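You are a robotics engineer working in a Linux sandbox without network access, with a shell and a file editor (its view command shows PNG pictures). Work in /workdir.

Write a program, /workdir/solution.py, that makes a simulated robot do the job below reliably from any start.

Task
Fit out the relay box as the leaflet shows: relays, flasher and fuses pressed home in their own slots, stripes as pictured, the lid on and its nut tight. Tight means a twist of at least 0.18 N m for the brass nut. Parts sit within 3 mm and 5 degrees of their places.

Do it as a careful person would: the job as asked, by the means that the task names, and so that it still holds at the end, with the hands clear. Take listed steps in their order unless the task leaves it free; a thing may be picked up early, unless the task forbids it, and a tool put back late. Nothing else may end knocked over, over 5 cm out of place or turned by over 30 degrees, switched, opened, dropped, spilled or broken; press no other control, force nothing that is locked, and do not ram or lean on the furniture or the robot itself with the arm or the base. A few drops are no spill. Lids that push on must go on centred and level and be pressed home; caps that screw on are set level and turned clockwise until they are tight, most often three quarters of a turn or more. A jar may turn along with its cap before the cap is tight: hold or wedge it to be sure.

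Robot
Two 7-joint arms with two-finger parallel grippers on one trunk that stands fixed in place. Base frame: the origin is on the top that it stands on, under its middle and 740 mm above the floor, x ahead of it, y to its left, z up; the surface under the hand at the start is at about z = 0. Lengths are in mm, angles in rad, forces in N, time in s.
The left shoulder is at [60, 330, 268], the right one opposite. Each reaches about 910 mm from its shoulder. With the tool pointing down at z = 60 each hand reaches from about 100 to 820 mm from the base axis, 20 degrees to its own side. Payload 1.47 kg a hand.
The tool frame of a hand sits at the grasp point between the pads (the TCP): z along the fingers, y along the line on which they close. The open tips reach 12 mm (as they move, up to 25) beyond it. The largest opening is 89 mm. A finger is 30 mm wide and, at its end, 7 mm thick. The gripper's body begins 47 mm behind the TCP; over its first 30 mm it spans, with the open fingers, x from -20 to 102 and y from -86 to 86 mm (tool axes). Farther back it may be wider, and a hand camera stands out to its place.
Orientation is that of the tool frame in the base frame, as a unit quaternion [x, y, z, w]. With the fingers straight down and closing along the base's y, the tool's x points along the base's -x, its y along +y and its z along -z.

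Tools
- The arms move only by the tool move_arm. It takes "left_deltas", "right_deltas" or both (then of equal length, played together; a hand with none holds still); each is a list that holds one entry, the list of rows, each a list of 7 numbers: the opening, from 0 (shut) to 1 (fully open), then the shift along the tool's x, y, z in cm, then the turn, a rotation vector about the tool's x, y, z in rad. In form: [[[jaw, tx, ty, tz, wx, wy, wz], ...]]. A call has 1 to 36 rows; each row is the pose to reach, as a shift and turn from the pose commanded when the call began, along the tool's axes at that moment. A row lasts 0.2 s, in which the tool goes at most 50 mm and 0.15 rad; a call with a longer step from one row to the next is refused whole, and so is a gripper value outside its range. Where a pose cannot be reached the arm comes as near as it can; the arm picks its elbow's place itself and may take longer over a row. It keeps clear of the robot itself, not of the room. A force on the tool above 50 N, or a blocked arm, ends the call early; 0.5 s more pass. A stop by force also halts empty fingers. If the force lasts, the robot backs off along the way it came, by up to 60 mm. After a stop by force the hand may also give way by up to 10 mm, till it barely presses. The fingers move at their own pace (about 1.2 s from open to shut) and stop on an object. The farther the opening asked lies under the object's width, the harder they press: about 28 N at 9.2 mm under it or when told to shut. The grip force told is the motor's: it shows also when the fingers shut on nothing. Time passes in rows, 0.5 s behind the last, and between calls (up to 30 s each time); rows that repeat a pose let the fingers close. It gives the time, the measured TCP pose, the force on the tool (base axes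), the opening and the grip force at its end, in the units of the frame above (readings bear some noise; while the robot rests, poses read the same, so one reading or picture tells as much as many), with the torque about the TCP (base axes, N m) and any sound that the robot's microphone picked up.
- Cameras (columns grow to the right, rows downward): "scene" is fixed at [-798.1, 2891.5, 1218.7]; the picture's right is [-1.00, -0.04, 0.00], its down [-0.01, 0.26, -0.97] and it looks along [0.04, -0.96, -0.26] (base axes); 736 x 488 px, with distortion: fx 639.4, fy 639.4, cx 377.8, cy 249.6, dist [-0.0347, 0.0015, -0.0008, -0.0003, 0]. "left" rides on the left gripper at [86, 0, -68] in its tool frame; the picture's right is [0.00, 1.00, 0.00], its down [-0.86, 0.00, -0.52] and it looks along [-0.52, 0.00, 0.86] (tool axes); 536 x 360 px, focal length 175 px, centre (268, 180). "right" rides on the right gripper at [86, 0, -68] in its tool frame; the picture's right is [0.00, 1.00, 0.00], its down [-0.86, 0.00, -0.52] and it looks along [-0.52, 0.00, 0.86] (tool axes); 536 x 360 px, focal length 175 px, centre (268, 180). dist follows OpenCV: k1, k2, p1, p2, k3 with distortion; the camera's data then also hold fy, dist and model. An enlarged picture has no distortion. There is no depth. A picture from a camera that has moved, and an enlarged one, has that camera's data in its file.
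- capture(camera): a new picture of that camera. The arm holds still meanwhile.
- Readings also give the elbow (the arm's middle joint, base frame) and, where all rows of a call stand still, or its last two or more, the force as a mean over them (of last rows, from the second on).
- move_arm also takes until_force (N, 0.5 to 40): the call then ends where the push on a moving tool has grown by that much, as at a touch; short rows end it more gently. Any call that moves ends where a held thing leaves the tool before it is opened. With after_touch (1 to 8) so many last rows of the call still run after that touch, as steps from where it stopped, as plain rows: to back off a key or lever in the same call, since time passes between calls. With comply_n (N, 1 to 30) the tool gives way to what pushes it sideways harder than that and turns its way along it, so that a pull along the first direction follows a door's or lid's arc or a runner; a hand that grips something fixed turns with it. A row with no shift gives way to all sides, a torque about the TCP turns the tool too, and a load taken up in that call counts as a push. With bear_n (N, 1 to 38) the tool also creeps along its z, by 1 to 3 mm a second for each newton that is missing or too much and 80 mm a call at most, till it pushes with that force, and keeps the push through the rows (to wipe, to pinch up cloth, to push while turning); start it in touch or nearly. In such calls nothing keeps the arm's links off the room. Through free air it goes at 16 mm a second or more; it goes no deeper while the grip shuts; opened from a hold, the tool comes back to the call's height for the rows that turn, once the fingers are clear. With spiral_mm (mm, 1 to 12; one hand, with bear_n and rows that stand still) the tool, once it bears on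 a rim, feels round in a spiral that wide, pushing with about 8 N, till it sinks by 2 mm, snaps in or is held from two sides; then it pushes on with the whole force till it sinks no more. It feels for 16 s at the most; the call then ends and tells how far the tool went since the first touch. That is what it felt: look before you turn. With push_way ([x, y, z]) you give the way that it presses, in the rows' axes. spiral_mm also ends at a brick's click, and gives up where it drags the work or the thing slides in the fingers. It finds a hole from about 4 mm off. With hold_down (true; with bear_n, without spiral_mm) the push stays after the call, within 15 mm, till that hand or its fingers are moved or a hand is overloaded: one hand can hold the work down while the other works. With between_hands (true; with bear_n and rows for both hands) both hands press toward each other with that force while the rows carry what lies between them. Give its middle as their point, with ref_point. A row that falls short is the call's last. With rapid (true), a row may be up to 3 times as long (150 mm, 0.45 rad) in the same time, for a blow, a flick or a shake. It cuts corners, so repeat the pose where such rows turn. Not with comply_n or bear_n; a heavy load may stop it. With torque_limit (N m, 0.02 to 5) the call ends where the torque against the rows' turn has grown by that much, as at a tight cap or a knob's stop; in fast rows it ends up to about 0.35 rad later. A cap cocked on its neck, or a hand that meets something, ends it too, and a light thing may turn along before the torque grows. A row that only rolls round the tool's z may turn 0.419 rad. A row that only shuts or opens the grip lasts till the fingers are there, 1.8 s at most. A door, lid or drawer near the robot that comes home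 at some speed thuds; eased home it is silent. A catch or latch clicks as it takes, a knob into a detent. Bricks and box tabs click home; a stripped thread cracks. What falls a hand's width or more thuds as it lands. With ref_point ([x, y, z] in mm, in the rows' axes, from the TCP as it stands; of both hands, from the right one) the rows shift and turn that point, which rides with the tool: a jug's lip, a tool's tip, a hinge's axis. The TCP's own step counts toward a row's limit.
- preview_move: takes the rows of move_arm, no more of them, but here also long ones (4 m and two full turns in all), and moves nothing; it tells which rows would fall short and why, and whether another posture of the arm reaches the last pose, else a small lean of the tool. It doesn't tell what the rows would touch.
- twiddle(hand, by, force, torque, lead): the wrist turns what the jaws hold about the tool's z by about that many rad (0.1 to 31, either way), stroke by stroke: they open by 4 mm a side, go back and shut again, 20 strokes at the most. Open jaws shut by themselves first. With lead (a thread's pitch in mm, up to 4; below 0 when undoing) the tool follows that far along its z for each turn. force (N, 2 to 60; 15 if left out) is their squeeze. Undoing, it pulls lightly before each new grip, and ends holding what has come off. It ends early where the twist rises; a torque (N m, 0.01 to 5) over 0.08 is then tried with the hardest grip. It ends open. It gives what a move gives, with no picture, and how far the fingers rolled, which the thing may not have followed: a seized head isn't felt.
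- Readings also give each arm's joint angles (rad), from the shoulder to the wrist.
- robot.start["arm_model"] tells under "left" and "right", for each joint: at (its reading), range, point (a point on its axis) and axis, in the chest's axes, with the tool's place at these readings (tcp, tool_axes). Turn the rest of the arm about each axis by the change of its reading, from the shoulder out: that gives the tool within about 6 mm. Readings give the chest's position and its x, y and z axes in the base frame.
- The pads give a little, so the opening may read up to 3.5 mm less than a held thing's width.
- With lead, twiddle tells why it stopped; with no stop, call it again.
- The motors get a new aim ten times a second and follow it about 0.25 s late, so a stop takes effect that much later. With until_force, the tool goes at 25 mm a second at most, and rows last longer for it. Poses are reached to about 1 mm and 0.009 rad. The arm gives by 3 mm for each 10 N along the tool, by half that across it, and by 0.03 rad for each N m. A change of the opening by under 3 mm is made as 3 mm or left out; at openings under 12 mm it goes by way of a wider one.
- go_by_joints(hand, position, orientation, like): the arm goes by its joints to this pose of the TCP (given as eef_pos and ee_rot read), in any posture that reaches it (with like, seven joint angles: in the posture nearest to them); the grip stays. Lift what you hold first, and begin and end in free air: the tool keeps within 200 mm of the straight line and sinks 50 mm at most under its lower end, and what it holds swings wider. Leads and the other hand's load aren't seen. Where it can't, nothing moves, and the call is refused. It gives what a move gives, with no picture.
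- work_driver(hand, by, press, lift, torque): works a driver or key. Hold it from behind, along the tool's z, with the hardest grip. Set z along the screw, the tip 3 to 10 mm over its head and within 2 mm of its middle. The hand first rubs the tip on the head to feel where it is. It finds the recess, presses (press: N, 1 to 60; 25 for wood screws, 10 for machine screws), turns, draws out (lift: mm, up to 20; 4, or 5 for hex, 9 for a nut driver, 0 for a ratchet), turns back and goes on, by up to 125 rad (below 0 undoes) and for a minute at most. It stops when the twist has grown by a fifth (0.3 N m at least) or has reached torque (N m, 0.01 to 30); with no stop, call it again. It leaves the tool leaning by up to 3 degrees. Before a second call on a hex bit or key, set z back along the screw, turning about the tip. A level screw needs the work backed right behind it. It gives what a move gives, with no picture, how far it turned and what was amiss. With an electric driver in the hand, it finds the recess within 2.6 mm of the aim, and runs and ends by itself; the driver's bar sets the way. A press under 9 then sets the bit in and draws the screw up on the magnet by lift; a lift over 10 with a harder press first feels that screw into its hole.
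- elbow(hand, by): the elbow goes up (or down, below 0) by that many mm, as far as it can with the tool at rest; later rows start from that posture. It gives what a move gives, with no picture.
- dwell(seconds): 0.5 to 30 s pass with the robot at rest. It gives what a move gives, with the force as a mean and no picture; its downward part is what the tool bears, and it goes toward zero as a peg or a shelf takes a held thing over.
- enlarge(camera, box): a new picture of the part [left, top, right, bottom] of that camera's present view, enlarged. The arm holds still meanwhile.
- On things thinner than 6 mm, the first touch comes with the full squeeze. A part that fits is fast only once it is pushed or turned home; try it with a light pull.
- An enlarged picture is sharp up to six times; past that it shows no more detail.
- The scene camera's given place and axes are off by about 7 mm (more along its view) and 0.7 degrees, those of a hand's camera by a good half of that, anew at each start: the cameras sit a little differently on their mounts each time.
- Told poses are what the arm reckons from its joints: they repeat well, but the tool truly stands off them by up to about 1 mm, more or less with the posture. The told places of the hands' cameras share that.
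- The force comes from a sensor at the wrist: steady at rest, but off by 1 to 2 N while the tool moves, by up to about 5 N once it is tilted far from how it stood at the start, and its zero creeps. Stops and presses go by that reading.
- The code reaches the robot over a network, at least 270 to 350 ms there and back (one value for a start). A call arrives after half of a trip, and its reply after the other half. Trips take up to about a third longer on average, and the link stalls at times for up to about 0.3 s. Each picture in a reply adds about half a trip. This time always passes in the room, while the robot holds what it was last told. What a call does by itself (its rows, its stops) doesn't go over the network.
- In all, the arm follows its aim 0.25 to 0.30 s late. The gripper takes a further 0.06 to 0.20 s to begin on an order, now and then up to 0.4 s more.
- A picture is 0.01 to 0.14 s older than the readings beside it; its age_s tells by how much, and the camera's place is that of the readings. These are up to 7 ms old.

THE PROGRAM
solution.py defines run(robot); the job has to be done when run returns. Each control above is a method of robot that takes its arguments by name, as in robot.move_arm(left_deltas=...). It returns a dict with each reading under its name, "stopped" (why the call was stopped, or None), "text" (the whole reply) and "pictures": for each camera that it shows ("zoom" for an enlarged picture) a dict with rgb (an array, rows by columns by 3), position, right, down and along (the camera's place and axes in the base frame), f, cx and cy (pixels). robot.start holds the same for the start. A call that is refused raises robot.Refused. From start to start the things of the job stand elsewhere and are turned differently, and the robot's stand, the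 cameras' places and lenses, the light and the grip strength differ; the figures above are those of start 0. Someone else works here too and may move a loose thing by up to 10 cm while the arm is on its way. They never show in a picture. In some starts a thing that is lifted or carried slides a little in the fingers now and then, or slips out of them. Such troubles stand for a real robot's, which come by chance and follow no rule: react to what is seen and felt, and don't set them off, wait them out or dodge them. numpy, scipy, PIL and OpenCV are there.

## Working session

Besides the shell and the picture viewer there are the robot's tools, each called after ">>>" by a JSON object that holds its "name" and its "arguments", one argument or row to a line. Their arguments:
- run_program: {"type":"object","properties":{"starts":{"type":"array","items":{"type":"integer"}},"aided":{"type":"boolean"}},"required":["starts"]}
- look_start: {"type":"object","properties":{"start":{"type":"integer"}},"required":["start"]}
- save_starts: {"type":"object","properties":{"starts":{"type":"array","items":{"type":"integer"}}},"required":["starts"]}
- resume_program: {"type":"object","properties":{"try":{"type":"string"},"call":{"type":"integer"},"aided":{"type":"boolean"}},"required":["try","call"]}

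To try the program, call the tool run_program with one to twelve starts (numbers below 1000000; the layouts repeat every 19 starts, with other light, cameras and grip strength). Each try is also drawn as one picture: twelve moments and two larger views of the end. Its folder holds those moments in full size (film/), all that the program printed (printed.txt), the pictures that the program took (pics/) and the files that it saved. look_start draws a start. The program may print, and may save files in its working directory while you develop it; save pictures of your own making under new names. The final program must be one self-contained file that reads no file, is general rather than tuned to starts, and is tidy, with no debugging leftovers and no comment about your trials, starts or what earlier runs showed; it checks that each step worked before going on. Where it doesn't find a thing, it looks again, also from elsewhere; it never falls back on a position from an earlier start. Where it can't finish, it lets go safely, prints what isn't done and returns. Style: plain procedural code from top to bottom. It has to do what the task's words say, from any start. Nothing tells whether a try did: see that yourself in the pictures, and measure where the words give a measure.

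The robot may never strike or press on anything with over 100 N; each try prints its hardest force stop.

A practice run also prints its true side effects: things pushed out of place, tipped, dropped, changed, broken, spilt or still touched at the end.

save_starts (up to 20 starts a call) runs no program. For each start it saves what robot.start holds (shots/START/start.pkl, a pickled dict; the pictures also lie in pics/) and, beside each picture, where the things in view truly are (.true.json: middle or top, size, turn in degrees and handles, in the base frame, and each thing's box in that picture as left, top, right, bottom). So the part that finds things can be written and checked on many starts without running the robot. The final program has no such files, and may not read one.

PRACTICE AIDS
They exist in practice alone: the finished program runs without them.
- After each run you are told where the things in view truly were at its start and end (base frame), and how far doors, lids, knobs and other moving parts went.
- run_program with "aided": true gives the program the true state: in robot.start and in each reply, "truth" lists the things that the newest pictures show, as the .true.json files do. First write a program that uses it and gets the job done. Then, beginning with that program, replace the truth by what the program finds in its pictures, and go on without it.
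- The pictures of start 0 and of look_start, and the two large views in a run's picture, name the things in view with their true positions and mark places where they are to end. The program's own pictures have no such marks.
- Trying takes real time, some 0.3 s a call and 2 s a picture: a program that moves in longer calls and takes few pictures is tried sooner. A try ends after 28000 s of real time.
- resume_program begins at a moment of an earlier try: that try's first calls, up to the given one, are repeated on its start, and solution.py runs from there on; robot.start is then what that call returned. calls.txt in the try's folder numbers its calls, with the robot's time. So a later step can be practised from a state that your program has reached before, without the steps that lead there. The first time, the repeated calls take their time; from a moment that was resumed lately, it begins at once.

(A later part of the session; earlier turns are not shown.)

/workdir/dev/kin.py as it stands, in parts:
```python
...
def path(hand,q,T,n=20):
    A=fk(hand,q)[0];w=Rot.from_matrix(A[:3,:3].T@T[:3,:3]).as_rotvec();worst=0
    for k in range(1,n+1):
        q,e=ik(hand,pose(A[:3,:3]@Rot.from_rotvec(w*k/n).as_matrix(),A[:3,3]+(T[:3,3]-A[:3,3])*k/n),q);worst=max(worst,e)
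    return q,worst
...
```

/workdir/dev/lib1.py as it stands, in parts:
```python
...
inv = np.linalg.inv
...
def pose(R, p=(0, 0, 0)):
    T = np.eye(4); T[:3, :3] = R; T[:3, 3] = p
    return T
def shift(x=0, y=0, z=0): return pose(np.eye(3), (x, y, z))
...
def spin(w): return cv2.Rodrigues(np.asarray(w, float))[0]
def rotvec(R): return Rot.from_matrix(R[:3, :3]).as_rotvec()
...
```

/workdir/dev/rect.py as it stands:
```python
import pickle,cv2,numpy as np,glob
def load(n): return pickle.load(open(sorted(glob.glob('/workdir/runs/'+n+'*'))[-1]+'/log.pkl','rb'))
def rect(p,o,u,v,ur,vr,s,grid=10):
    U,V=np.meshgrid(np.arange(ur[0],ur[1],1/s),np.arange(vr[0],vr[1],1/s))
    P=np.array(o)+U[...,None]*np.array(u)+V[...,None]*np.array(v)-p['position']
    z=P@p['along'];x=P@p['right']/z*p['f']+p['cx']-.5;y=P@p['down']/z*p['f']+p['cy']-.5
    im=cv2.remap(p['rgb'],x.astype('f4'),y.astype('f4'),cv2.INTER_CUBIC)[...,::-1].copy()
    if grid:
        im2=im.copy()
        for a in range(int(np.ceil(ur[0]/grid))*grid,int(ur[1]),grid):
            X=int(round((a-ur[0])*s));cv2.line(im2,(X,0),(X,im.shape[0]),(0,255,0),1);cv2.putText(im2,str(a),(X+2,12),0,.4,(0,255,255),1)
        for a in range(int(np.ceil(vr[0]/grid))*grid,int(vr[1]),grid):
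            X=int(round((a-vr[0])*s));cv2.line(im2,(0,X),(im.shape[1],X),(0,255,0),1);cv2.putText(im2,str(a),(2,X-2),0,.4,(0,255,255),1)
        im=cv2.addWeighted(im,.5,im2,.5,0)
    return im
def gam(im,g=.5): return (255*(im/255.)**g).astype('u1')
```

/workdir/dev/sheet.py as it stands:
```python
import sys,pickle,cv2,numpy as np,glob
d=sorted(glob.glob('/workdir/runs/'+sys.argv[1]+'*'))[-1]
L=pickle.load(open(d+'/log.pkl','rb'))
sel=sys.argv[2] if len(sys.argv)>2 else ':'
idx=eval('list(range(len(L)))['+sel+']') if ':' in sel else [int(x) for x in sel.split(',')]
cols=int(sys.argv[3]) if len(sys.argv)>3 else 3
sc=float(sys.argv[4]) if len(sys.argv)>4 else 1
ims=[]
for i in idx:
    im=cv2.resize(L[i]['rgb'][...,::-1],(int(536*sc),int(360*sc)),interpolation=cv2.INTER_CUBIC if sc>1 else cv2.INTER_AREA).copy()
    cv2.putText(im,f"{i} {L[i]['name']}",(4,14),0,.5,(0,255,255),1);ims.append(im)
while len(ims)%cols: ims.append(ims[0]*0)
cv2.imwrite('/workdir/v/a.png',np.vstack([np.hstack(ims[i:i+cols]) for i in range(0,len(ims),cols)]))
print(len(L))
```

>>> {"name": "run_program", "arguments": {
  "starts": [1,9,10,12],
  "aided": true
}}

```text
start 1: the program ran to its end; ended at 89 s after 68 calls; force stops 0; side effects: none; picture: runs/005_start1/film.png
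truly, at the start (base frame, mm): clear lid middle [293.0, -279.0, 43.0], turned 29.0 degrees; blade fuse middle [251.0, 33.0, 17.0], turned -2.0 degrees; blade fuse middle [308.0, 200.0, 17.0], turned -35.0 degrees; blade fuse middle [317.0, 304.0, 17.0], turned 14.0 degrees; blade fuse middle [442.0, 286.0, 17.0], turned 9.0 degrees; blade fuse middle [406.0, 291.0, 17.0], turned -160.0 degrees; blade fuse middle [410.0, 239.0, 17.0], turned -44.0 degrees; lamp relay middle [362.0, 275.0, 38.0], turned -90.0 degrees; lamp relay middle [362.0, 107.0, 38.0], turned 0.0 degrees; horn relay middle [362.0, 219.0, 38.0], turned -180.0 degrees; flasher can middle [362.0, 163.0, 41.0], turned -90.0 degrees; brass nut middle [208.0, -62.0, 20.0], turned -97.0 degrees; wiring leaflet middle [567.0, -31.0, 133.0], turned -90.0 degrees; relay box middle [347.0, -50.0, 69.0], turned -90.0 degrees; ignition coil box middle [302.0, 425.0, 28.0], turned -84.0 degrees; wiring board middle [312.0, -50.0, 15.0], turned -90.0 degrees
truly, at the end (base frame, mm): clear lid middle [293.0, -279.0, 43.0], turned 29.0 degrees; blade fuse middle [251.0, 33.0, 17.0], turned -2.0 degrees; blade fuse middle [308.0, 200.0, 17.0], turned -35.0 degrees; blade fuse middle [317.0, 304.0, 17.0], turned 14.0 degrees; blade fuse middle [442.0, 286.0, 17.0], turned 9.0 degrees; blade fuse middle [406.0, 291.0, 17.0], turned -160.0 degrees; blade fuse middle [410.0, 239.0, 17.0], turned -44.0 degrees; lamp relay middle [362.0, 275.0, 38.0], turned -90.0 degrees; lamp relay middle [362.0, 107.0, 38.0], turned 0.0 degrees; horn relay middle [362.0, 219.0, 38.0], turned -180.0 degrees; flasher can middle [362.0, 163.0, 41.0], turned -90.0 degrees; brass nut middle [208.0, -62.0, 20.0], turned -97.0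 degrees; ignition coil box middle [302.0, 425.0, 28.0], turned -84.0 degrees; wiring board middle [312.0, -50.0, 15.0], turned -90.0 degrees; brake cylinder middle [202.0, 420.0, 23.0], turned -102.0 degrees; relay box middle [347.0, -50.0, 69.0], turned -90.0 degrees

start 9: the program ran to its end; ended at 96 s after 68 calls; force stops 0; side effects: none; picture: runs/005_start9/film.png
truly, at the start (base frame, mm): clear lid middle [277.0, -331.0, 43.0], turned -4.0 degrees; blade fuse middle [199.0, -31.0, 17.0], turned 1.0 degrees; blade fuse middle [265.0, 286.0, 17.0], turned 70.0 degrees; blade fuse middle [287.0, 372.0, 17.0], turned 97.0 degrees; blade fuse middle [187.0, 294.0, 35.0], turned -90.0 degrees; blade fuse middle [248.0, 329.0, 17.0], turned -67.0 degrees; blade fuse middle [369.0, 361.0, 17.0], turned 72.0 degrees; lamp relay middle [312.0, 325.0, 38.0], turned -90.0 degrees; lamp relay middle [312.0, 157.0, 38.0], turned 0.0 degrees; horn relay middle [312.0, 269.0, 38.0], turned 180.0 degrees; flasher can middle [312.0, 213.0, 41.0], turned -90.0 degrees; brass nut middle [113.0, 23.0, 13.0], turned -88.0 degrees; wiring leaflet middle [513.0, 4.0, 133.0], turned -91.0 degrees; relay box middle [297.0, 0.0, 69.0], turned -90.0 degrees; disc sander plug middle [750.0, 142.0, 200.0], turned 180.0 degrees; cordless polisher middle [850.0, -101.0, 294.0], turned -180.0 degrees
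truly, at the end (base frame, mm): clear lid middle [277.0, -331.0, 43.0], turned -4.0 degrees; blade fuse middle [199.0, -31.0, 17.0], turned 1.0 degrees; blade fuse middle [265.0, 286.0, 17.0], turned 70.0 degrees; blade fuse middle [287.0, 372.0, 17.0], turned 97.0 degrees; blade fuse middle [187.0, 294.0, 35.0], turned -90.0 degrees; blade fuse middle [248.0, 329.0, 17.0], turned -67.0 degrees; blade fuse middle [369.0, 361.0, 17.0], turned 72.0 degrees; lamp relay middle [312.0, 325.0, 38.0], turned -90.0 degrees; lamp relay middle [312.0, 157.0, 38.0], turned 0.0 degrees; horn relay middle [312.0, 269.0, 38.0], turned 180.0 degrees; flasher can middle [312.0, 213.0, 41.0], turned -90.0 degrees; brass nut middle [113.0, 23.0, 13.0], turned -88.0 degrees; wiring board middle [262.0, 0.0, 15.0], turned -90.0 degrees; relay box middle [297.0, 0.0, 69.0], turned -90.0 degrees; wiring leaflet middle [513.0, 4.0, 133.0], turned -91.0 degrees; ignition coil box middle [252.0, 475.0, 28.0], turned -84.0 degrees

start 10: the program ran to its end; ended at 100 s after 70 calls; force stops 0; side effects: none; picture: runs/005_start10/film.png
truly, at the start (base frame, mm): clear lid middle [294.0, -192.0, 43.0], turned 97.0 degrees; blade fuse middle [402.0, 412.0, 14.0], turned 0.0 degrees; blade fuse middle [270.0, 272.0, 17.0], turned 60.0 degrees; blade fuse middle [355.0, 295.0, 17.0], turned 58.0 degrees; blade fuse middle [239.0, 406.0, 17.0], turned -34.0 degrees; blade fuse middle [252.0, 319.0, 17.0], turned -44.0 degrees; blade fuse middle [406.0, 303.0, 14.0], turned -14.0 degrees; lamp relay middle [312.0, 375.0, 38.0], turned -90.0 degrees; lamp relay middle [312.0, 207.0, 38.0], turned 0.0 degrees; horn relay middle [312.0, 319.0, 38.0], turned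 -180.0 degrees; flasher can middle [312.0, 263.0, 41.0], turned -90.0 degrees; brass nut middle [83.0, -165.0, 8.0], turned 118.0 degrees; wiring leaflet middle [516.0, 19.0, 133.0], turned -90.0 degrees; relay box middle [297.0, 50.0, 69.0], turned -90.0 degrees; cordless polisher middle [850.0, -51.0, 294.0], turned -180.0 degrees; cordless polisher trigger middle [850.0, -82.0, 308.0], slid to -0.0 (shut 0.0, open 6.0)
truly, at the end (base frame, mm): clear lid middle [294.0, -192.0, 43.0], turned 97.0 degrees; blade fuse middle [402.0, 412.0, 14.0], turned 0.0 degrees; blade fuse middle [270.0, 272.0, 17.0], turned 60.0 degrees; blade fuse middle [355.0, 295.0, 17.0], turned 58.0 degrees; blade fuse middle [239.0, 406.0, 17.0], turned -34.0 degrees; blade fuse middle [252.0, 319.0, 17.0], turned -44.0 degrees; blade fuse middle [406.0, 303.0, 14.0], turned -14.0 degrees; lamp relay middle [312.0, 375.0, 38.0], turned -90.0 degrees; lamp relay middle [312.0, 207.0, 38.0], turned 0.0 degrees; horn relay middle [312.0, 319.0, 38.0], turned -180.0 degrees; flasher can middle [312.0, 263.0, 41.0], turned -90.0 degrees; brass nut middle [83.0, -165.0, 8.0], turned 118.0 degrees; relay box middle [297.0, 50.0, 69.0], turned -90.0 degrees; wiring board middle [262.0, 50.0, 15.0], turned -90.0 degrees; wiring leaflet middle [516.0, 19.0, 133.0], turned -90.0 degrees; red tape gun middle [265.0, -425.0, 29.0], turned 0.0 degrees
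truly, parts that move: cordless polisher trigger slides from 0 (shut) to 6 (open) mm: -0 at the start, -0 to -0 on the way, -0 at the end

start 12: the program ran to its end; ended at 93 s after 68 calls; force stops 0; side effects: none; picture: runs/005_start12/film.png
truly, at the start (base frame, mm): clear lid middle [298.0, -309.0, 43.0], turned -176.0 degrees; blade fuse middle [463.0, 254.0, 10.0], turned -11.0 degrees; blade fuse middle [302.0, 233.0, 17.0], turned 37.0 degrees; blade fuse middle [298.0, 347.0, 17.0], turned -90.0 degrees; blade fuse middle [428.0, 313.0, 17.0], turned -97.0 degrees; blade fuse middle [287.0, 309.0, 17.0], turned -103.0 degrees; blade fuse middle [246.0, 37.0, 17.0], turned -109.0 degrees; lamp relay middle [362.0, 325.0, 38.0], turned -90.0 degrees; lamp relay middle [362.0, 157.0, 38.0], turned 0.0 degrees; horn relay middle [362.0, 269.0, 38.0], turned -180.0 degrees; flasher can middle [362.0, 213.0, 41.0], turned -90.0 degrees; brass nut middle [158.0, -147.0, 8.0], turned -90.0 degrees; relay box middle [347.0, 0.0, 69.0], turned -90.0 degrees; wiring leaflet middle [581.0, -31.0, 133.0], turned -90.0 degrees; wiring board middle [312.0, 0.0, 15.0], turned -90.0 degrees; ignition coil box middle [302.0, 475.0, 28.0], turned -84.0 degrees
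truly, at the end (base frame, mm): clear lid middle [298.0, -309.0, 43.0], turned -176.0 degrees; blade fuse middle [463.0, 254.0, 10.0], turned -11.0 degrees; blade fuse middle [302.0, 233.0, 17.0], turned 37.0 degrees; blade fuse middle [298.0, 347.0, 17.0], turned -90.0 degrees; blade fuse middle [428.0, 313.0, 17.0], turned -97.0 degrees; blade fuse middle [287.0, 309.0, 17.0], turned -103.0 degrees; blade fuse middle [246.0, 37.0, 17.0], turned -109.0 degrees; lamp relay middle [362.0, 325.0, 38.0], turned -90.0 degrees; lamp relay middle [362.0, 157.0, 38.0], turned 0.0 degrees; horn relay middle [362.0, 269.0, 38.0], turned -180.0 degrees; flasher can middle [362.0, 213.0, 41.0], turned -90.0 degrees; brass nut middle [158.0, -147.0, 8.0], turned -90.0 degrees; wiring board middle [312.0, 0.0, 15.0], turned -90.0 degrees; relay box middle [347.0, 0.0, 69.0], turned -90.0 degrees; ignition coil box middle [302.0, 475.0, 28.0], turned -84.0 degrees; red tape gun middle [315.0, -475.0, 29.0], turned 0.0 degrees
```

```bash
cd /workdir; ls runs; tail -13 runs/005*/notes.txt | cut -c1-150; grep -h -E "margin|short|stopp" runs/00[5-8]*/notes.txt | cut -c1-400
```

```text
002_start1
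003_start0
004_start0
005_start1
005_start10
005_start12
005_start9
[65] left to [171.68 281.14 160.  ] err [-15.21  -0.42  -1.6 ] [-0.07 -0.15 -0.13] F [-0.3, 0.0, 0.1] w 88.8 0.1 q [ 0.78 -1.6  -0.38  3.08 -0.39  1.66 -1.69] {} left hand out of reach, approached as far as the arm can: row 2 (row 2: the arm would meet the robot's body; short by 15.0 mm and 0.0 rad)tail: option used in invalid context -- 1
```

```bash
cd /workdir; tail -n 13 runs/005_start1/notes.txt | cut -c1-110; grep -h -E "margin|short|stopp" runs/005*/notes.txt | cut -c1-400; python3 dev/sheet.py 005_start1 0,1,2,3,4,7,10,11,12,13,14,15,16,18,20,22,24,26 3; ls -d runs/005_start1*
```

```text
[76] left to [300. 200. 200.] err [0.1 0.5 0. ] [ 0.11 -0.   -0.23] F [0.2, -0.1, 0.2] w 88.9 0.0 q [ 1.62 -1.
[77] left to [300.1 199.5 200. ] err [ 0.2 -0.4 -0. ] [0.23 0.11 0.11] F [-0.4, -0.1, 0.3] w 88.9 0.0 q [ 1.63
[78] left to [300.2 200.4 200. ] err [ 0.4 -0.1  0. ] [-0.12  0.23 -0.11] F [0.1, -0.2, 0.2] w 88.9 0.0 q [ 1.
[79] left to [300.4 200.1 200. ] err [0.6 0.4 0.1] [ 0.   -0.23  0.23] F [-0.1, -0.1, 0.3] w 88.9 0.0 q [ 1.62
[80] left to [300.6 199.6 200.1] err [ 0.6  -0.2   0.41] [ 0.11 -0.11 -0.  ] F [0.3, 0.1, 0.2] w 88.9 0.0 q [ 
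[81] left to [300.6 199.8 200.1] err [ 0.6  -0.3   0.41] [ 0.11 -0.11 -0.  ] F [0.2, 0.0, 0.2] w 88.9 0.1 q [ 
[82] left to [300.6 200.  200.1] err [ 0.6  -0.5   0.41] [ 0.11 -0.11 -0.  ] F [0.2, 0.1, 0.2] w 88.9 0.0 q [ 
[84] left to [300.6 200.2 200.1] err [0.79 0.4  0.51] [ 0.11 -0.11 -0.  ] F [0.2, 0.1, 0.3] w 88.9 0.1 q [ 1.6
[85] left to [300.59 200.4  200.1 ] err [0.79 0.2  0.41] [ 0.11 -0.11 -0.  ] F [0.2, -0.1, 0.3] w 88.9 0.1 q [
[86] left to [300.57 200.4  195.1 ] err [ 0.68  0.1  -0.49] [ 0.   -0.11 -0.  ] F [0.2, 0.0, 0.2] w 88.9 0.1 q
[87] left to [300.55 200.4  190.1 ] err [ 0.36 -0.3   0.2 ] [ 0.   -0.11 -0.12] F [0.1, -0.1, 0.2] w 88.9 0.0 
[88] left to [300.53 200.4  185.1 ] err [ 0.14 -0.3   0.1 ] [ 0.11 -0.11 -0.12] F [0.0, -0.2, 0.2] w 88.9 0.1 
[89] left to [300.51 200.4  180.1 ] err [ 0.41 -0.3   0.41] [ 0.   -0.11 -0.12] F [-0.2, -0.3, 0.0] w 88.9 0.0
[65] left to [171.68 281.14 160.  ] err [-15.21  -0.42  -1.6 ] [-0.07 -0.15 -0.13] F [-0.3, 0.0, 0.1] w 88.8 0.1 q [ 0.78 -1.6  -0.38  3.08 -0.39  1.66 -1.69] {} left hand out of reach, approached as far as the arm can: row 2 (row 2: the arm would meet the robot's body; short by 15.0 mm and 0.0 rad)
27
runs/005_start1
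runs/005_start10
runs/005_start12
```

View /workdir/v/a.png

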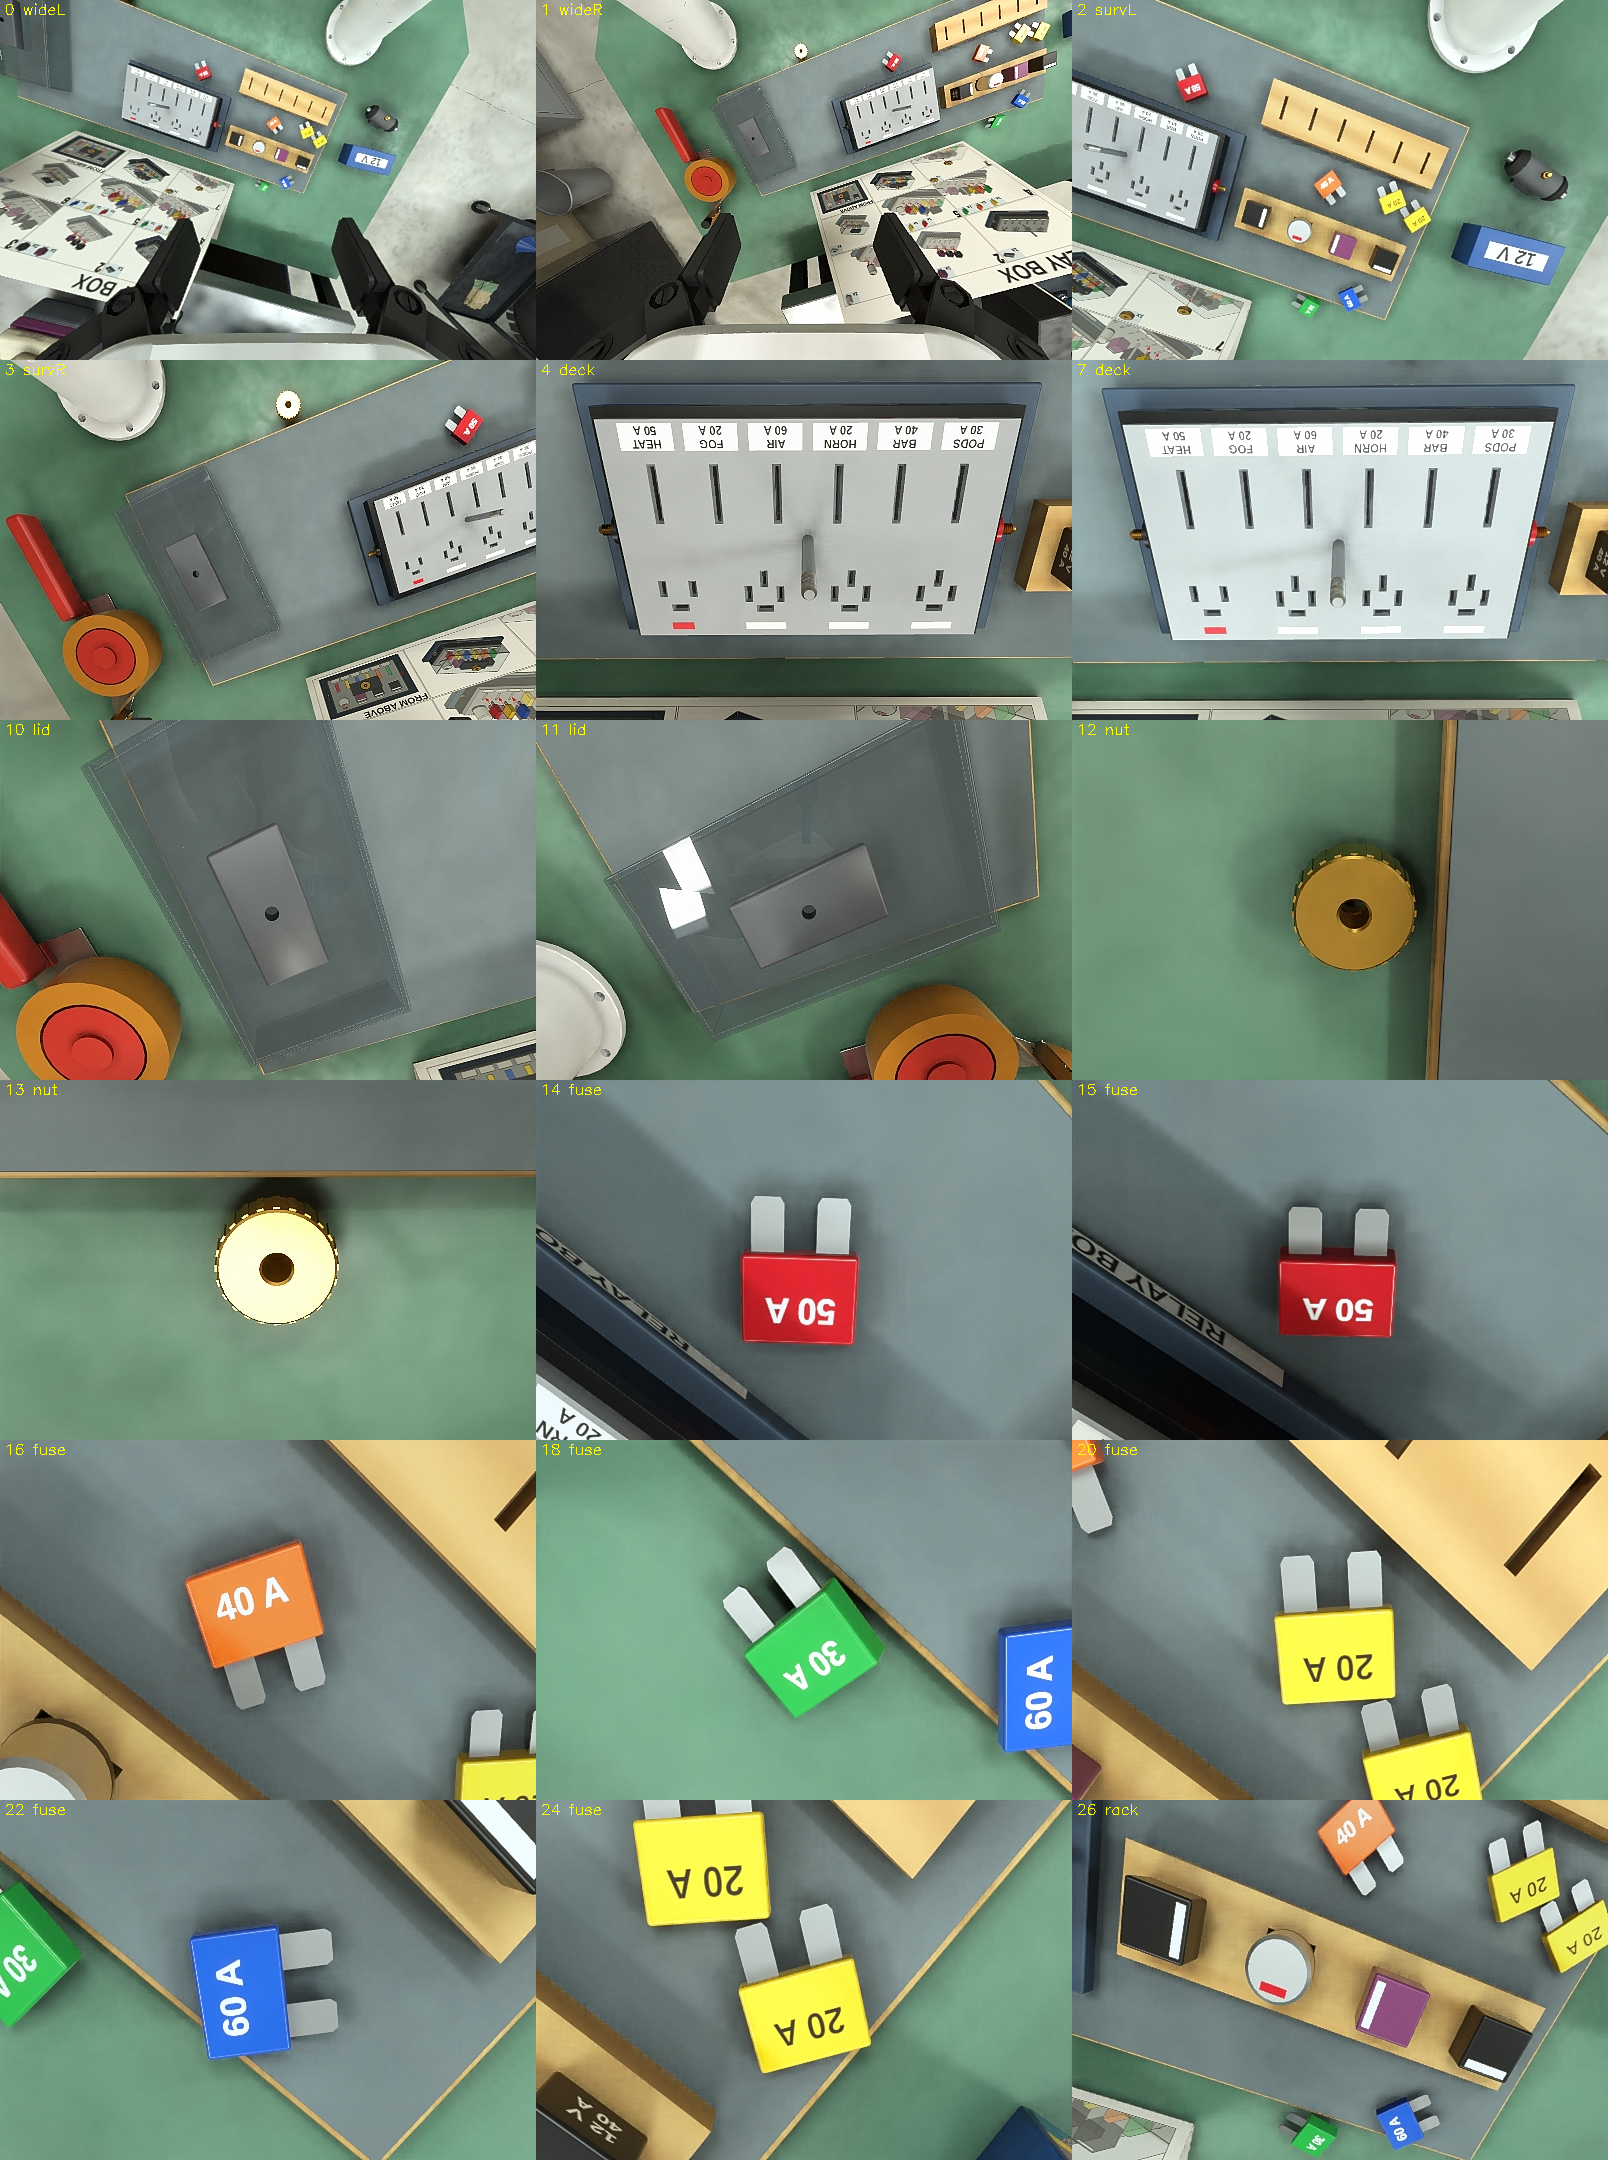

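```bash
cd /workdir; sed -i "s#'/workdir/runs/'+sys.argv\[1\]+'\*'#'/workdir/runs/'+sys.argv[1]+('' if 'start' in sys.argv[1] else '*')#" dev/sheet.py; sed -i "s#'/workdir/runs/'+n+'\*'#'/workdir/runs/'+n+('' if 'start' in n else '*')#" dev/rect.py
cat > dev/deckfit.py <<'E'
import sys;sys.path.insert(0,'/workdir/dev')
from rect import *
exec(open('/workdir/dev/lib1.py').read())
from scipy.optimize import least_squares
from scipy.ndimage import map_coordinates
# deck frame: x ahead, y left
def rects(g):
    fp,fx,fl,sw,rp,rx,sl,ra,rb,rc,ca,cb,cc,stx,stl,stw,lx,ll,lw,dx,dy=g
    R=[]
    for k in range(6):
        y=(2.5-k)*fp;R+=[(fx,y,fl,sw,-1),(lx,y,lw,ll,1)]
    for k in range(4):
        y=(1.5-k)*rp
        if k<3:R+=[(rx+ra,y,sw,sl,-1),(rx,y+rb,sl,sw,-1),(rx,y-rb,sl,sw,-1),(rx-rc,y,sl,sw,-1),(stx,y,stw,stl,1)]
        else:R+=[(rx+ca,y,sw,sl,-1),(rx-cc,y+cb,sl,sw,-1),(rx-cc,y-cb,sl,sw,-1)]
    R.append((0,0,dx,dy,1))
    return R
g0=np.array([30,-23,28.2,4.2,47.5,29.7,9.5,8.7,8.8,8.7,8.2,8.2,3.2,49.4,23,4.2,-48.6,25,11.5,112,194.])
def samples(g):
    P=[];N=[]
    for i,((x,y,a,b,s),(_,_,a0,b0,_)) in enumerate(zip(rects(g),rects(g0))):
        for ax,(h,l,l0) in enumerate(((a,b,b0),(b,a,a0))):
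            n=max(1,int(l0/3)) if l0<100 else 20
            t=((np.arange(n)+.5)/n-.5)*l*.8
            for sg in(-1,1):
                p=np.zeros((n,3));p[:,ax]=sg*h/2;p[:,1-ax]=t;p+=[x,y,0];P.append(p)
                q=np.zeros((n,3));q[:,ax]=-sg*s;N.append(q)
    return np.vstack(P),np.vstack(N)
def told(p): return pose(Rot.from_matrix(np.array([p['right'],p['down'],p['along']]).T).as_matrix(),p['position'])
def vec(v): return pose(spin(v[3:6]),v[:3])
def prj(p,M,P):
    c=P@M[:3,:3].T+M[:3,3];return c[:,:2]/c[:,2:]*p['f']+[p['cx']-.5,p['cy']-.5]
def meas(p,M,P,N,rng):
    g=cv2.GaussianBlur(p['rgb'].astype('f4').mean(2),(0,0),.8)
    u=prj(p,M,P);t=prj(p,M,P+np.cross(N,[0,0,1])*.1)-u;t/=np.linalg.norm(t,axis=1)[:,None]
    n=t[:,::-1]*[1,-1];n*=np.sign(((prj(p,M,P+N*.1)-u)*n).sum(1))[:,None]
    s=np.arange(-rng,rng+.1,.5)
    X=u[:,None]+s[None,:,None]*n[:,None]
    v=sum(map_coordinates(g,[X[...,1]+k*t[:,1:2],X[...,0]+k*t[:,:1]],order=1,mode='nearest') for k in(-1,0,1))/3
    d=v[:,2:]-v[:,:-2];k=np.clip((d*np.exp(-(s[1:-1]/rng)**2)).argmax(1),1,d.shape[1]-2);i=np.arange(len(k))
    a,b,c=d[i,k-1],d[i,k],d[i,k+1];off=s[k+1]+.5*np.clip(.5*(a-c)/(a-2*b+c-1e-9),-1,1)
    ok=(b>4)&(u>3).all(1)&(u<[532,356]).all(1)
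    return u+off[:,None]*n,n,ok
allv=[]
for run,box in [('005_start1',(347,-50)),('005_start9',(297,0)),('005_start10',(297,50)),('005_start12',(347,0)),('004_start0',(347,-50))]:
    L=[p for p in load(run) if p['name'] in('deck','box1','box2','box3','box4','box5')]
    P,N=samples(g0)
    for p in L:
        M=inv(told(p))@shift(*box,58)
        g=cv2.GaussianBlur(p['rgb'].astype('f4').mean(2),(0,0),1.5)
        u0,u1=prj(p,M,P+N*1.5),prj(p,M,P-N*1.5)
        best=max(((map_coordinates(g,(u0+[a,b]).T[::-1],order=0)-map_coordinates(g,(u1+[a,b]).T[::-1],order=0)).sum(),a,b) for a in range(-24,25,2) for b in range(-24,25,2))
        M=shift(best[1]*M[2,3]/p['f'],best[2]*M[2,3]/p['f'])@M
        for rng in(5,4,3,2,2):
            q,n,ok=meas(p,M,P,N,rng)
            r=least_squares(lambda v:((prj(p,M@vec(v),P)-q)*n).sum(1)[ok],np.zeros(6),loss='cauchy',f_scale=.5);M=M@vec(r.x)
        allv.append([run,p,M,q,n,ok,box])
free=list(range(1,21))
g=g0.copy()
for it in range(3):
    def res(x):
        gg=g.copy();gg[free]=x;P,_=samples(gg)
        return np.concatenate([((prj(p,M,P)-q)*n).sum(1)[ok] for _,p,M,q,n,ok,_ in allv])
    r=least_squares(res,g[free],loss='cauchy',f_scale=.3);g[free]=r.x;P,N=samples(g)
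    print(g,np.median(abs(r.fun)))
    for v in allv:
        _,p,M,q,n,ok,_=v
        r=least_squares(lambda v:((prj(p,M@vec(v),P)-q)*n).sum(1)[ok],np.zeros(6),loss='cauchy',f_scale=.3);v[2]=M@vec(r.x)
pickle.dump((g,[(run,p['hand'],told(p),M,box) for run,p,M,q,n,ok,box in allv]),open('/tmp/deck.pkl','wb'))
for run in sorted({v[0] for v in allv}):
  for hand in('left','right'):
    V=[v for v in allv if v[0]==run and v[1]['hand']==hand]
    if not V: continue
    B=shift(*V[0][6],58)
    def res(x):
        out=[]
        for _,p,M,*_ in V:
            E=inv(B@vec(np.r_[x[6:9],0,0,x[9]]))@told(p)@vec(x[:6])@M
            out+=[*E[:3,3],*(rotvec(E)*200)]
        return np.r_[out,x[:3]/10,x[8]]
    r=least_squares(res,np.zeros(10))
    print(run,hand,'X',r.x[:3],np.degrees(r.x[3:6]),'box',r.x[6:9],np.degrees(r.x[9]).round(2),'res t',abs(r.fun[:-4].reshape(-1,6)[:,:3]).max(0),'deg',np.degrees(abs(r.fun[:-4].reshape(-1,6)[:,3:]).max(0)/200))
E
python3 dev/deckfit.py
```

```text
[ 30.   -22.87  28.     3.98  47.5   29.8    9.38   8.78   8.78   8.78   8.24   8.25   3.1   49.42  22.92   4.32 -48.63  25.    11.6  111.59 194.14] 0.1728304591909598
[ 30.   -22.85  28.01   3.98  47.5   29.83   9.38   8.78   8.78   8.78   8.25   8.25   3.1   49.45  22.91   4.31 -48.63  25.01  11.61 111.58 194.2 ] 0.16172479010474428
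[ 30.   -22.84  28.02   3.98  47.51  29.86   9.39   8.79   8.78   8.78   8.25   8.25   3.1   49.47  22.92   4.32 -48.63  25.01  11.62 111.61 194.23] 0.1589560368955093
004_start0 left X [-1.22 -2.79 -0.64] [ 0.08 -0.01 -0.09] box [-1.24  0.43 -0.67] 0.06 res t [0.92 0.32 0.74] deg [0.19 0.08 0.04]
005_start1 left X [ 0.7   3.36 -1.81] [-0.4  -0.59  0.91] box [-0.45  0.06 -0.06] -0.89 res t [0.38 0.5  0.59] deg [0.14 0.14 0.01]
005_start1 right X [-1.14 -0.64 -9.23] [ 0.04 -0.06 -0.1 ] box [ 0.88 -0.27 -0.11] 0.08 res t [0.34 0.49 0.61] deg [0.12 0.14 0.02]
005_start10 left X [-0.71 -3.23 -1.63] [-0.35 -0.5   0.67] box [-0.08  0.7  -0.02] -0.84 res t [0.34 0.43 0.63] deg [0.08 0.05 0.01]
005_start10 right X [ 0.68 -1.36 -7.85] [-0.08  0.16 -0.44] box [-0.24 -1.13 -0.1 ] 0.23 res t [0.27 0.46 0.63] deg [0.07 0.06 0.02]
005_start12 left X [ 2.79  2.63 -6.73] [ 0.43 -0.23  0.48] box [-0.41  0.59 -0.09] -0.25 res t [0.03 0.18 1.17] deg [0.72 1.4  0.04]
005_start12 right X [-3.35  6.54 -5.87] [ 0.67  0.51 -0.83] box [-0.6  -0.86 -0.12] 0.9 res t [0.12 0.39 1.07] deg [0.78 1.54 0.07]
005_start9 left X [ 0.74  3.11 -2.93] [-0.18 -0.34  0.48] box [ 0.82  0.45 -0.06] -0.53 res t [0.22 0.33 0.65] deg [0.06 0.14 0.01]
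005_start9 right X [-1.46  1.29 -7.35] [-0.1   0.16  1.85] box [ 0.79  3.41 -1.12] -1.53 res t [ 4.13 10.11  3.4 ] deg [2.52 3.27 0.12]
```

```bash
cd /workdir; python3 - <<'E'
s=open('dev/deckfit.py').read()
i=s.index("for run in sorted({v[0]")
s=s[:i]+'''
def prj2(p,M,P,k):
    c=P@M[:3,:3].T+M[:3,3];x=c[:,:2]/c[:,2:]
    x=x*(1+k[0]+k[3]*(x**2).sum(1)[:,None])+k[1:3];return x*p['f']+[p['cx']-.5,p['cy']-.5]
for run in sorted({v[0] for v in allv}):
  for hand in('left','right'):
    V=[v for v in allv if v[0]==run and v[1]['hand']==hand]
    if not V: continue
    B=shift(*V[0][6],58)
    for mode in (0,1,2,3):
      def res(x):
        k=x[10:14]*[mode>0,mode>1,mode>1,mode>2];out=[]
        for j,(_,p,M,q,n,ok,_) in enumerate(V):
            e=x[14+6*j:20+6*j]
            M=inv(told(p)@vec(e)@vec(x[:6]))@B@vec(np.r_[x[6:9],0,0,x[9]])
            out+=[((prj2(p,M,P,k)-q)*n).sum(1)[ok],e/[.4,.4,.4,.001,.001,.001]*.5]
        return np.concatenate(out+[x[:3]/10,[x[8]],x[10:14]])
      r=least_squares(res,np.zeros(14+6*len(V)),loss='soft_l1',f_scale=.5,x_scale='jac')
      e=r.x[14:].reshape(-1,6)
      print(run[4:],hand[0],mode,'X',r.x[:3],np.degrees(r.x[3:6]),'k%',r.x[10:14]*100,'box',r.x[6:9],np.degrees(r.x[9]).round(2),'cost %.0f'%r.cost,'med %.2f'%np.median(abs(r.fun)),abs(e[:,:3]).max().round(2),np.degrees(abs(e[:,3:]).max()).round(2))
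'''
open('dev/deckfit.py','w').write(s)
E
python3 dev/deckfit.py | tail -n 36
```

```text
start0 l 0 X [-1.19 -2.76 -0.45] [ 0.11 -0.01 -0.1 ] k% [-0.  0.  0.  0.] box [-1.34  0.43 -0.89] 0.08 cost 89 med 0.15 0.95 0.14
start0 l 1 X [-1.17 -2.88 -0.6 ] [ 0.12 -0.01 -0.1 ] k% [ 0.17 -0.   -0.   -0.  ] box [-1.38  0.45 -1.13] 0.08 cost 89 med 0.15 0.99 0.17
start0 l 2 X [-1.02 -2.88 -1.09] [ 0.02 -0.01 -0.08] k% [ 0.37  0.08  0.2  -0.  ] box [-1.41  0.46 -1.15] 0.05 cost 88 med 0.15 0.96 0.17
start0 l 3 X [-1.03 -2.88 -0.42] [ 0.06 -0.01 -0.08] k% [ 0.09  0.07  0.12 -0.2 ] box [-1.4   0.45 -1.09] 0.05 cost 88 med 0.15 0.93 0.16
start1 l 0 X [ 1.03  3.51 -1.79] [-0.41 -0.77  1.29] k% [-0.  0. -0.  0.] box [-0.58  0.28 -0.03] -1.31 cost 39 med 0.15 0.54 0.09
start1 l 1 X [ 1.03  3.51 -1.79] [-0.41 -0.77  1.29] k% [-0. -0.  0. -0.] box [-0.58  0.28 -0.03] -1.3 cost 39 med 0.15 0.54 0.09
start1 l 2 X [ 1.09  3.55 -3.56] [-0.6  -0.74  1.26] k% [ 0.63  0.05  0.35 -0.  ] box [-0.61  0.31 -0.03] -1.27 cost 39 med 0.15 0.6 0.09
start1 l 3 X [ 1.    3.45 -2.99] [-0.64 -0.7   1.2 ] k% [ 0.41  0.06  0.39 -0.22] box [-0.61  0.29 -0.03] -1.2 cost 39 med 0.15 0.56 0.09
start1 r 0 X [-1.05 -0.52 -9.22] [ 0.1  -0.2   0.28] k% [-0. -0. -0.  0.] box [ 0.81 -0.33 -0.06] -0.34 cost 70 med 0.21 0.56 0.08
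start1 r 1 X [-1.17 -0.53 -9.74] [ 0.09 -0.16  0.22] k% [ 0.23  0.   -0.    0.  ] box [ 0.79 -0.35 -0.06] -0.26 cost 70 med 0.20 0.51 0.08
start1 r 2 X [ -1.03  -0.5  -11.48] [-0.1  -0.21  0.3 ] k% [ 0.83  0.02  0.34 -0.  ] box [ 0.76 -0.36 -0.06] -0.35 cost 70 med 0.20 0.49 0.09
start1 r 3 X [ -1.05  -0.48 -11.69] [-0.09 -0.2   0.28] k% [0.91 0.02 0.33 0.07] box [ 0.76 -0.36 -0.06] -0.33 cost 70 med 0.20 0.49 0.09
start10 l 0 X [-0.27 -3.01 -1.55] [-0.32 -0.72  1.1 ] k% [ 0. -0. -0. -0.] box [-0.1   0.88  0.01] -1.3 cost 53 med 0.17 0.59 0.09
start10 l 1 X [-0.21 -3.02 -1.81] [-0.33 -0.74  1.12] k% [ 0.12 -0.    0.    0.  ] box [-0.11  0.89  0.  ] -1.34 cost 53 med 0.17 0.6 0.09
start10 l 2 X [-0.19 -2.97 -5.01] [-0.68 -0.69  1.05] k% [ 1.27  0.05  0.65 -0.  ] box [-0.16  0.92 -0.01] -1.26 cost 53 med 0.17 0.68 0.1
start10 l 3 X [-0.22 -3.   -4.79] [-0.69 -0.68  1.04] k% [ 1.19  0.05  0.65 -0.07] box [-0.15  0.92 -0.01] -1.24 cost 53 med 0.17 0.67 0.1
start10 r 0 X [ 0.63 -1.35 -7.92] [-0.08  0.17 -0.45] k% [ 0. -0. -0. -0.] box [-0.33 -1.23 -0.05] 0.25 cost 35 med 0.13 0.64 0.05
start10 r 1 X [ 0.51 -1.36 -8.46] [-0.09  0.21 -0.52] k% [ 0.24 -0.   -0.   -0.  ] box [-0.35 -1.25 -0.05] 0.33 cost 35 med 0.14 0.6 0.05
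start10 r 2 X [  0.64  -1.34 -10.75] [-0.33  0.15 -0.42] k% [ 1.02  0.    0.44 -0.  ] box [-0.37 -1.25 -0.05] 0.22 cost 34 med 0.13 0.65 0.05
start10 r 3 X [ 0.7  -1.43 -9.86] [-0.35  0.12 -0.37] k% [ 0.7  -0.01  0.44 -0.24] box [-0.37 -1.24 -0.05] 0.16 cost 34 med 0.13 0.57 0.06
start12 l 0 X [ 4.81  3.43 -6.92] [-0.09 -0.62  1.35] k% [-0.  0.  0. -0.] box [-3.09  1.94 -0.  ] -1.19 cost 84 med 0.18 1.9 1.6
start12 l 1 X [ 3.87  3.39 -3.11] [ 0.05 -0.4   1.05] k% [-1.66  0.    0.   -0.  ] box [-2.58  1.54  0.01] -0.83 cost 77 med 0.19 1.51 1.35
start12 l 2 X [ 3.74  3.31 -0.75] [ 0.3  -0.45  1.11] k% [-2.51 -0.08 -0.43  0.  ] box [-2.5   1.48  0.03] -0.89 cost 77 med 0.19 1.45 1.35
start12 l 3 X [3.15 2.58 3.83] [ 0.19 -0.16  0.69] k% [-4.25  0.03 -0.42 -1.18] box [-2.33  1.26  0.06] -0.43 cost 73 med 0.20 1.41 1.33
start12 r 0 X [-5.33  7.27 -6.15] [ 0.08  0.79 -1.44] k% [-0. -0.  0.  0.] box [-3.59 -2.43 -0.01] 1.57 cost 77 med 0.19 1.78 1.74
start12 r 1 X [-4.48  7.23 -2.76] [ 0.2   0.56 -1.12] k% [-1.5 -0.  -0.   0. ] box [-3.11 -2.14  0.  ] 1.19 cost 71 med 0.19 1.43 1.54
start12 r 2 X [-4.01  6.94  0.48] [ 0.53  0.6  -1.15] k% [-2.68  0.15 -0.58 -0.  ] box [-2.88 -1.91  0.02] 1.21 cost 70 med 0.18 1.31 1.52
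start12 r 3 X [-3.53  6.06  4.72] [ 0.4   0.44 -0.94] k% [-4.3   0.08 -0.53 -1.09] box [-2.57 -1.63  0.04] 0.96 cost 67 med 0.18 1.73 1.53
start9 l 0 X [ 1.14  3.28 -2.9 ] [-0.17 -0.5   0.74] k% [ 0. -0. -0. -0.] box [ 0.67  0.6  -0.03] -0.82 cost 54 med 0.17 0.46 0.09
start9 l 1 X [ 1.15  3.28 -2.98] [-0.17 -0.51  0.75] k% [ 0.03 -0.    0.   -0.  ] box [ 0.67  0.6  -0.03] -0.83 cost 54 med 0.17 0.46 0.1
start9 l 2 X [ 1.02  3.31 -6.31] [-0.52 -0.43  0.62] k% [1.19 0.   0.65 0.  ] box [ 0.69  0.61 -0.04] -0.69 cost 53 med 0.17 0.86 0.08
start9 l 3 X [ 0.98  3.26 -5.91] [-0.53 -0.41  0.59] k% [ 1.04  0.01  0.66 -0.13] box [ 0.68  0.61 -0.04] -0.65 cost 53 med 0.17 0.83 0.08
start9 r 0 X [-5.81  3.44 -8.11] [  0.1    4.64 -10.83] k% [ 0. -0. -0.  0.] box [ 1.2  -0.14 -0.14] 11.81 cost 112 med 0.19 12.14 1.39
start9 r 1 X [-5.3   3.44 -7.06] [  0.13   4.42 -10.36] k% [-0.51 -0.    0.    0.  ] box [ 1.17 -0.14 -0.14] 11.29 cost 111 med 0.18 12.2 1.32
start9 r 2 X [-5.4   3.45 -8.1 ] [  0.03   4.43 -10.39] k% [-0.09 -0.01  0.19 -0.  ] box [ 1.19 -0.14 -0.14] 11.33 cost 111 med 0.18 12.22 1.33
start9 r 3 X [-5.8   3.64 -9.29] [  0.09   4.61 -10.82] k% [ 0.44 -0.03  0.15  0.44] box [ 1.39 -0.1  -0.14] 11.8 cost 111 med 0.19 12.28 1.42
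```

```bash
cd /workdir; cat > /tmp/a.py <<'E'
exec(open('/workdir/dev/lib1.py').read())
g,V=pickle.load(open('/tmp/deck.pkl','rb'))
for run,h,T,M,box in V:
    if run in('005_start12','005_start9','005_start10'):
        W=T@M;print(run,h,W[:3,3]-[*box,58],np.degrees(rotvec(W)),T[:3,3])
E
python3 /tmp/a.py; grep -h -o '"name": "relay box"[^}]*}' shots/12/pics/000_right.true.json
```

```text
005_start9 right [ 6.89 -2.79 -7.61] [ 1.42 -1.06  0.1 ] [230.4  -1.  275.8]
005_start9 right [-1.01 11.12 -6.61] [ 0.05  4.36 -0.03] [282.8  44.6 316.5]
005_start9 right [ -4.43  -0.25 -12.11] [0.39 0.02 0.02] [316.7  23.8 310.7]
005_start9 left [-0.83  0.63 -3.73] [0.06 0.04 0.07] [230.6  -0.4 276.4]
005_start9 left [ 0.36 -1.75 -4.89] [-0.23  0.02  0.05] [282.5 -45.4 316.4]
005_start9 left [ 3.07 -0.29 -4.18] [-0.26 -0.19  0.04] [315.7 -24.9 310. ]
005_start10 right [ 4.9  -2.24 -5.69] [ 0.03  0.02 -0.23] [229.8  48.7 276.2]
005_start10 right [-0.21 -5.6  -6.83] [ 0.17 -0.12 -0.21] [282.4  93.9 316. ]
005_start10 right [-4.36 -1.86 -7.  ] [ 0.02 -0.09 -0.25] [316.   73.8 309.9]
005_start10 left [2.51 2.84 0.44] [0.03 0.31 0.  ] [229.7  50.5 275.9]
005_start10 left [-1.78  2.65 -0.69] [-0.42  0.15 -0.01] [281.9   5.3 315.6]
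005_start10 left [-2.98 -0.16 -0.64] [-0.35 -0.22 -0.02] [316.4  25.5 309.6]
005_start12 right [-0.4   1.2  -6.68] [ 0.03 -2.21 -0.14] [279.6  -0.4 276.3]
005_start12 right [ 1.97 -0.7  -8.43] [ 0.12  0.08 -0.03] [330.8  44.6 315.9]
005_start12 right [ 0.68 -2.91 -8.43] [ 0.19  0.01 -0.03] [365.5  24.6 310. ]
005_start12 left [ 2.55 -1.73 -5.52] [ 0.07 -1.83  0.31] [280.7   0.1 276.2]
005_start12 left [ 2.72  3.21 -7.32] [-0.3  -0.15  0.25] [331.6 -44.6 316.5]
005_start12 left [-1.61  3.63 -7.86] [-0.14 -0.23  0.3 ] [366.5 -24.8 310.2]
"name": "relay box", "centre": [347.0, 0.0, 69.0], "size": [230.0, 136.0, 114.0], "yaw": -90.0, "tilt": 0, "foot_top_z": [12.0, 126.0], "box": [260, 65, 373, 132]}
```

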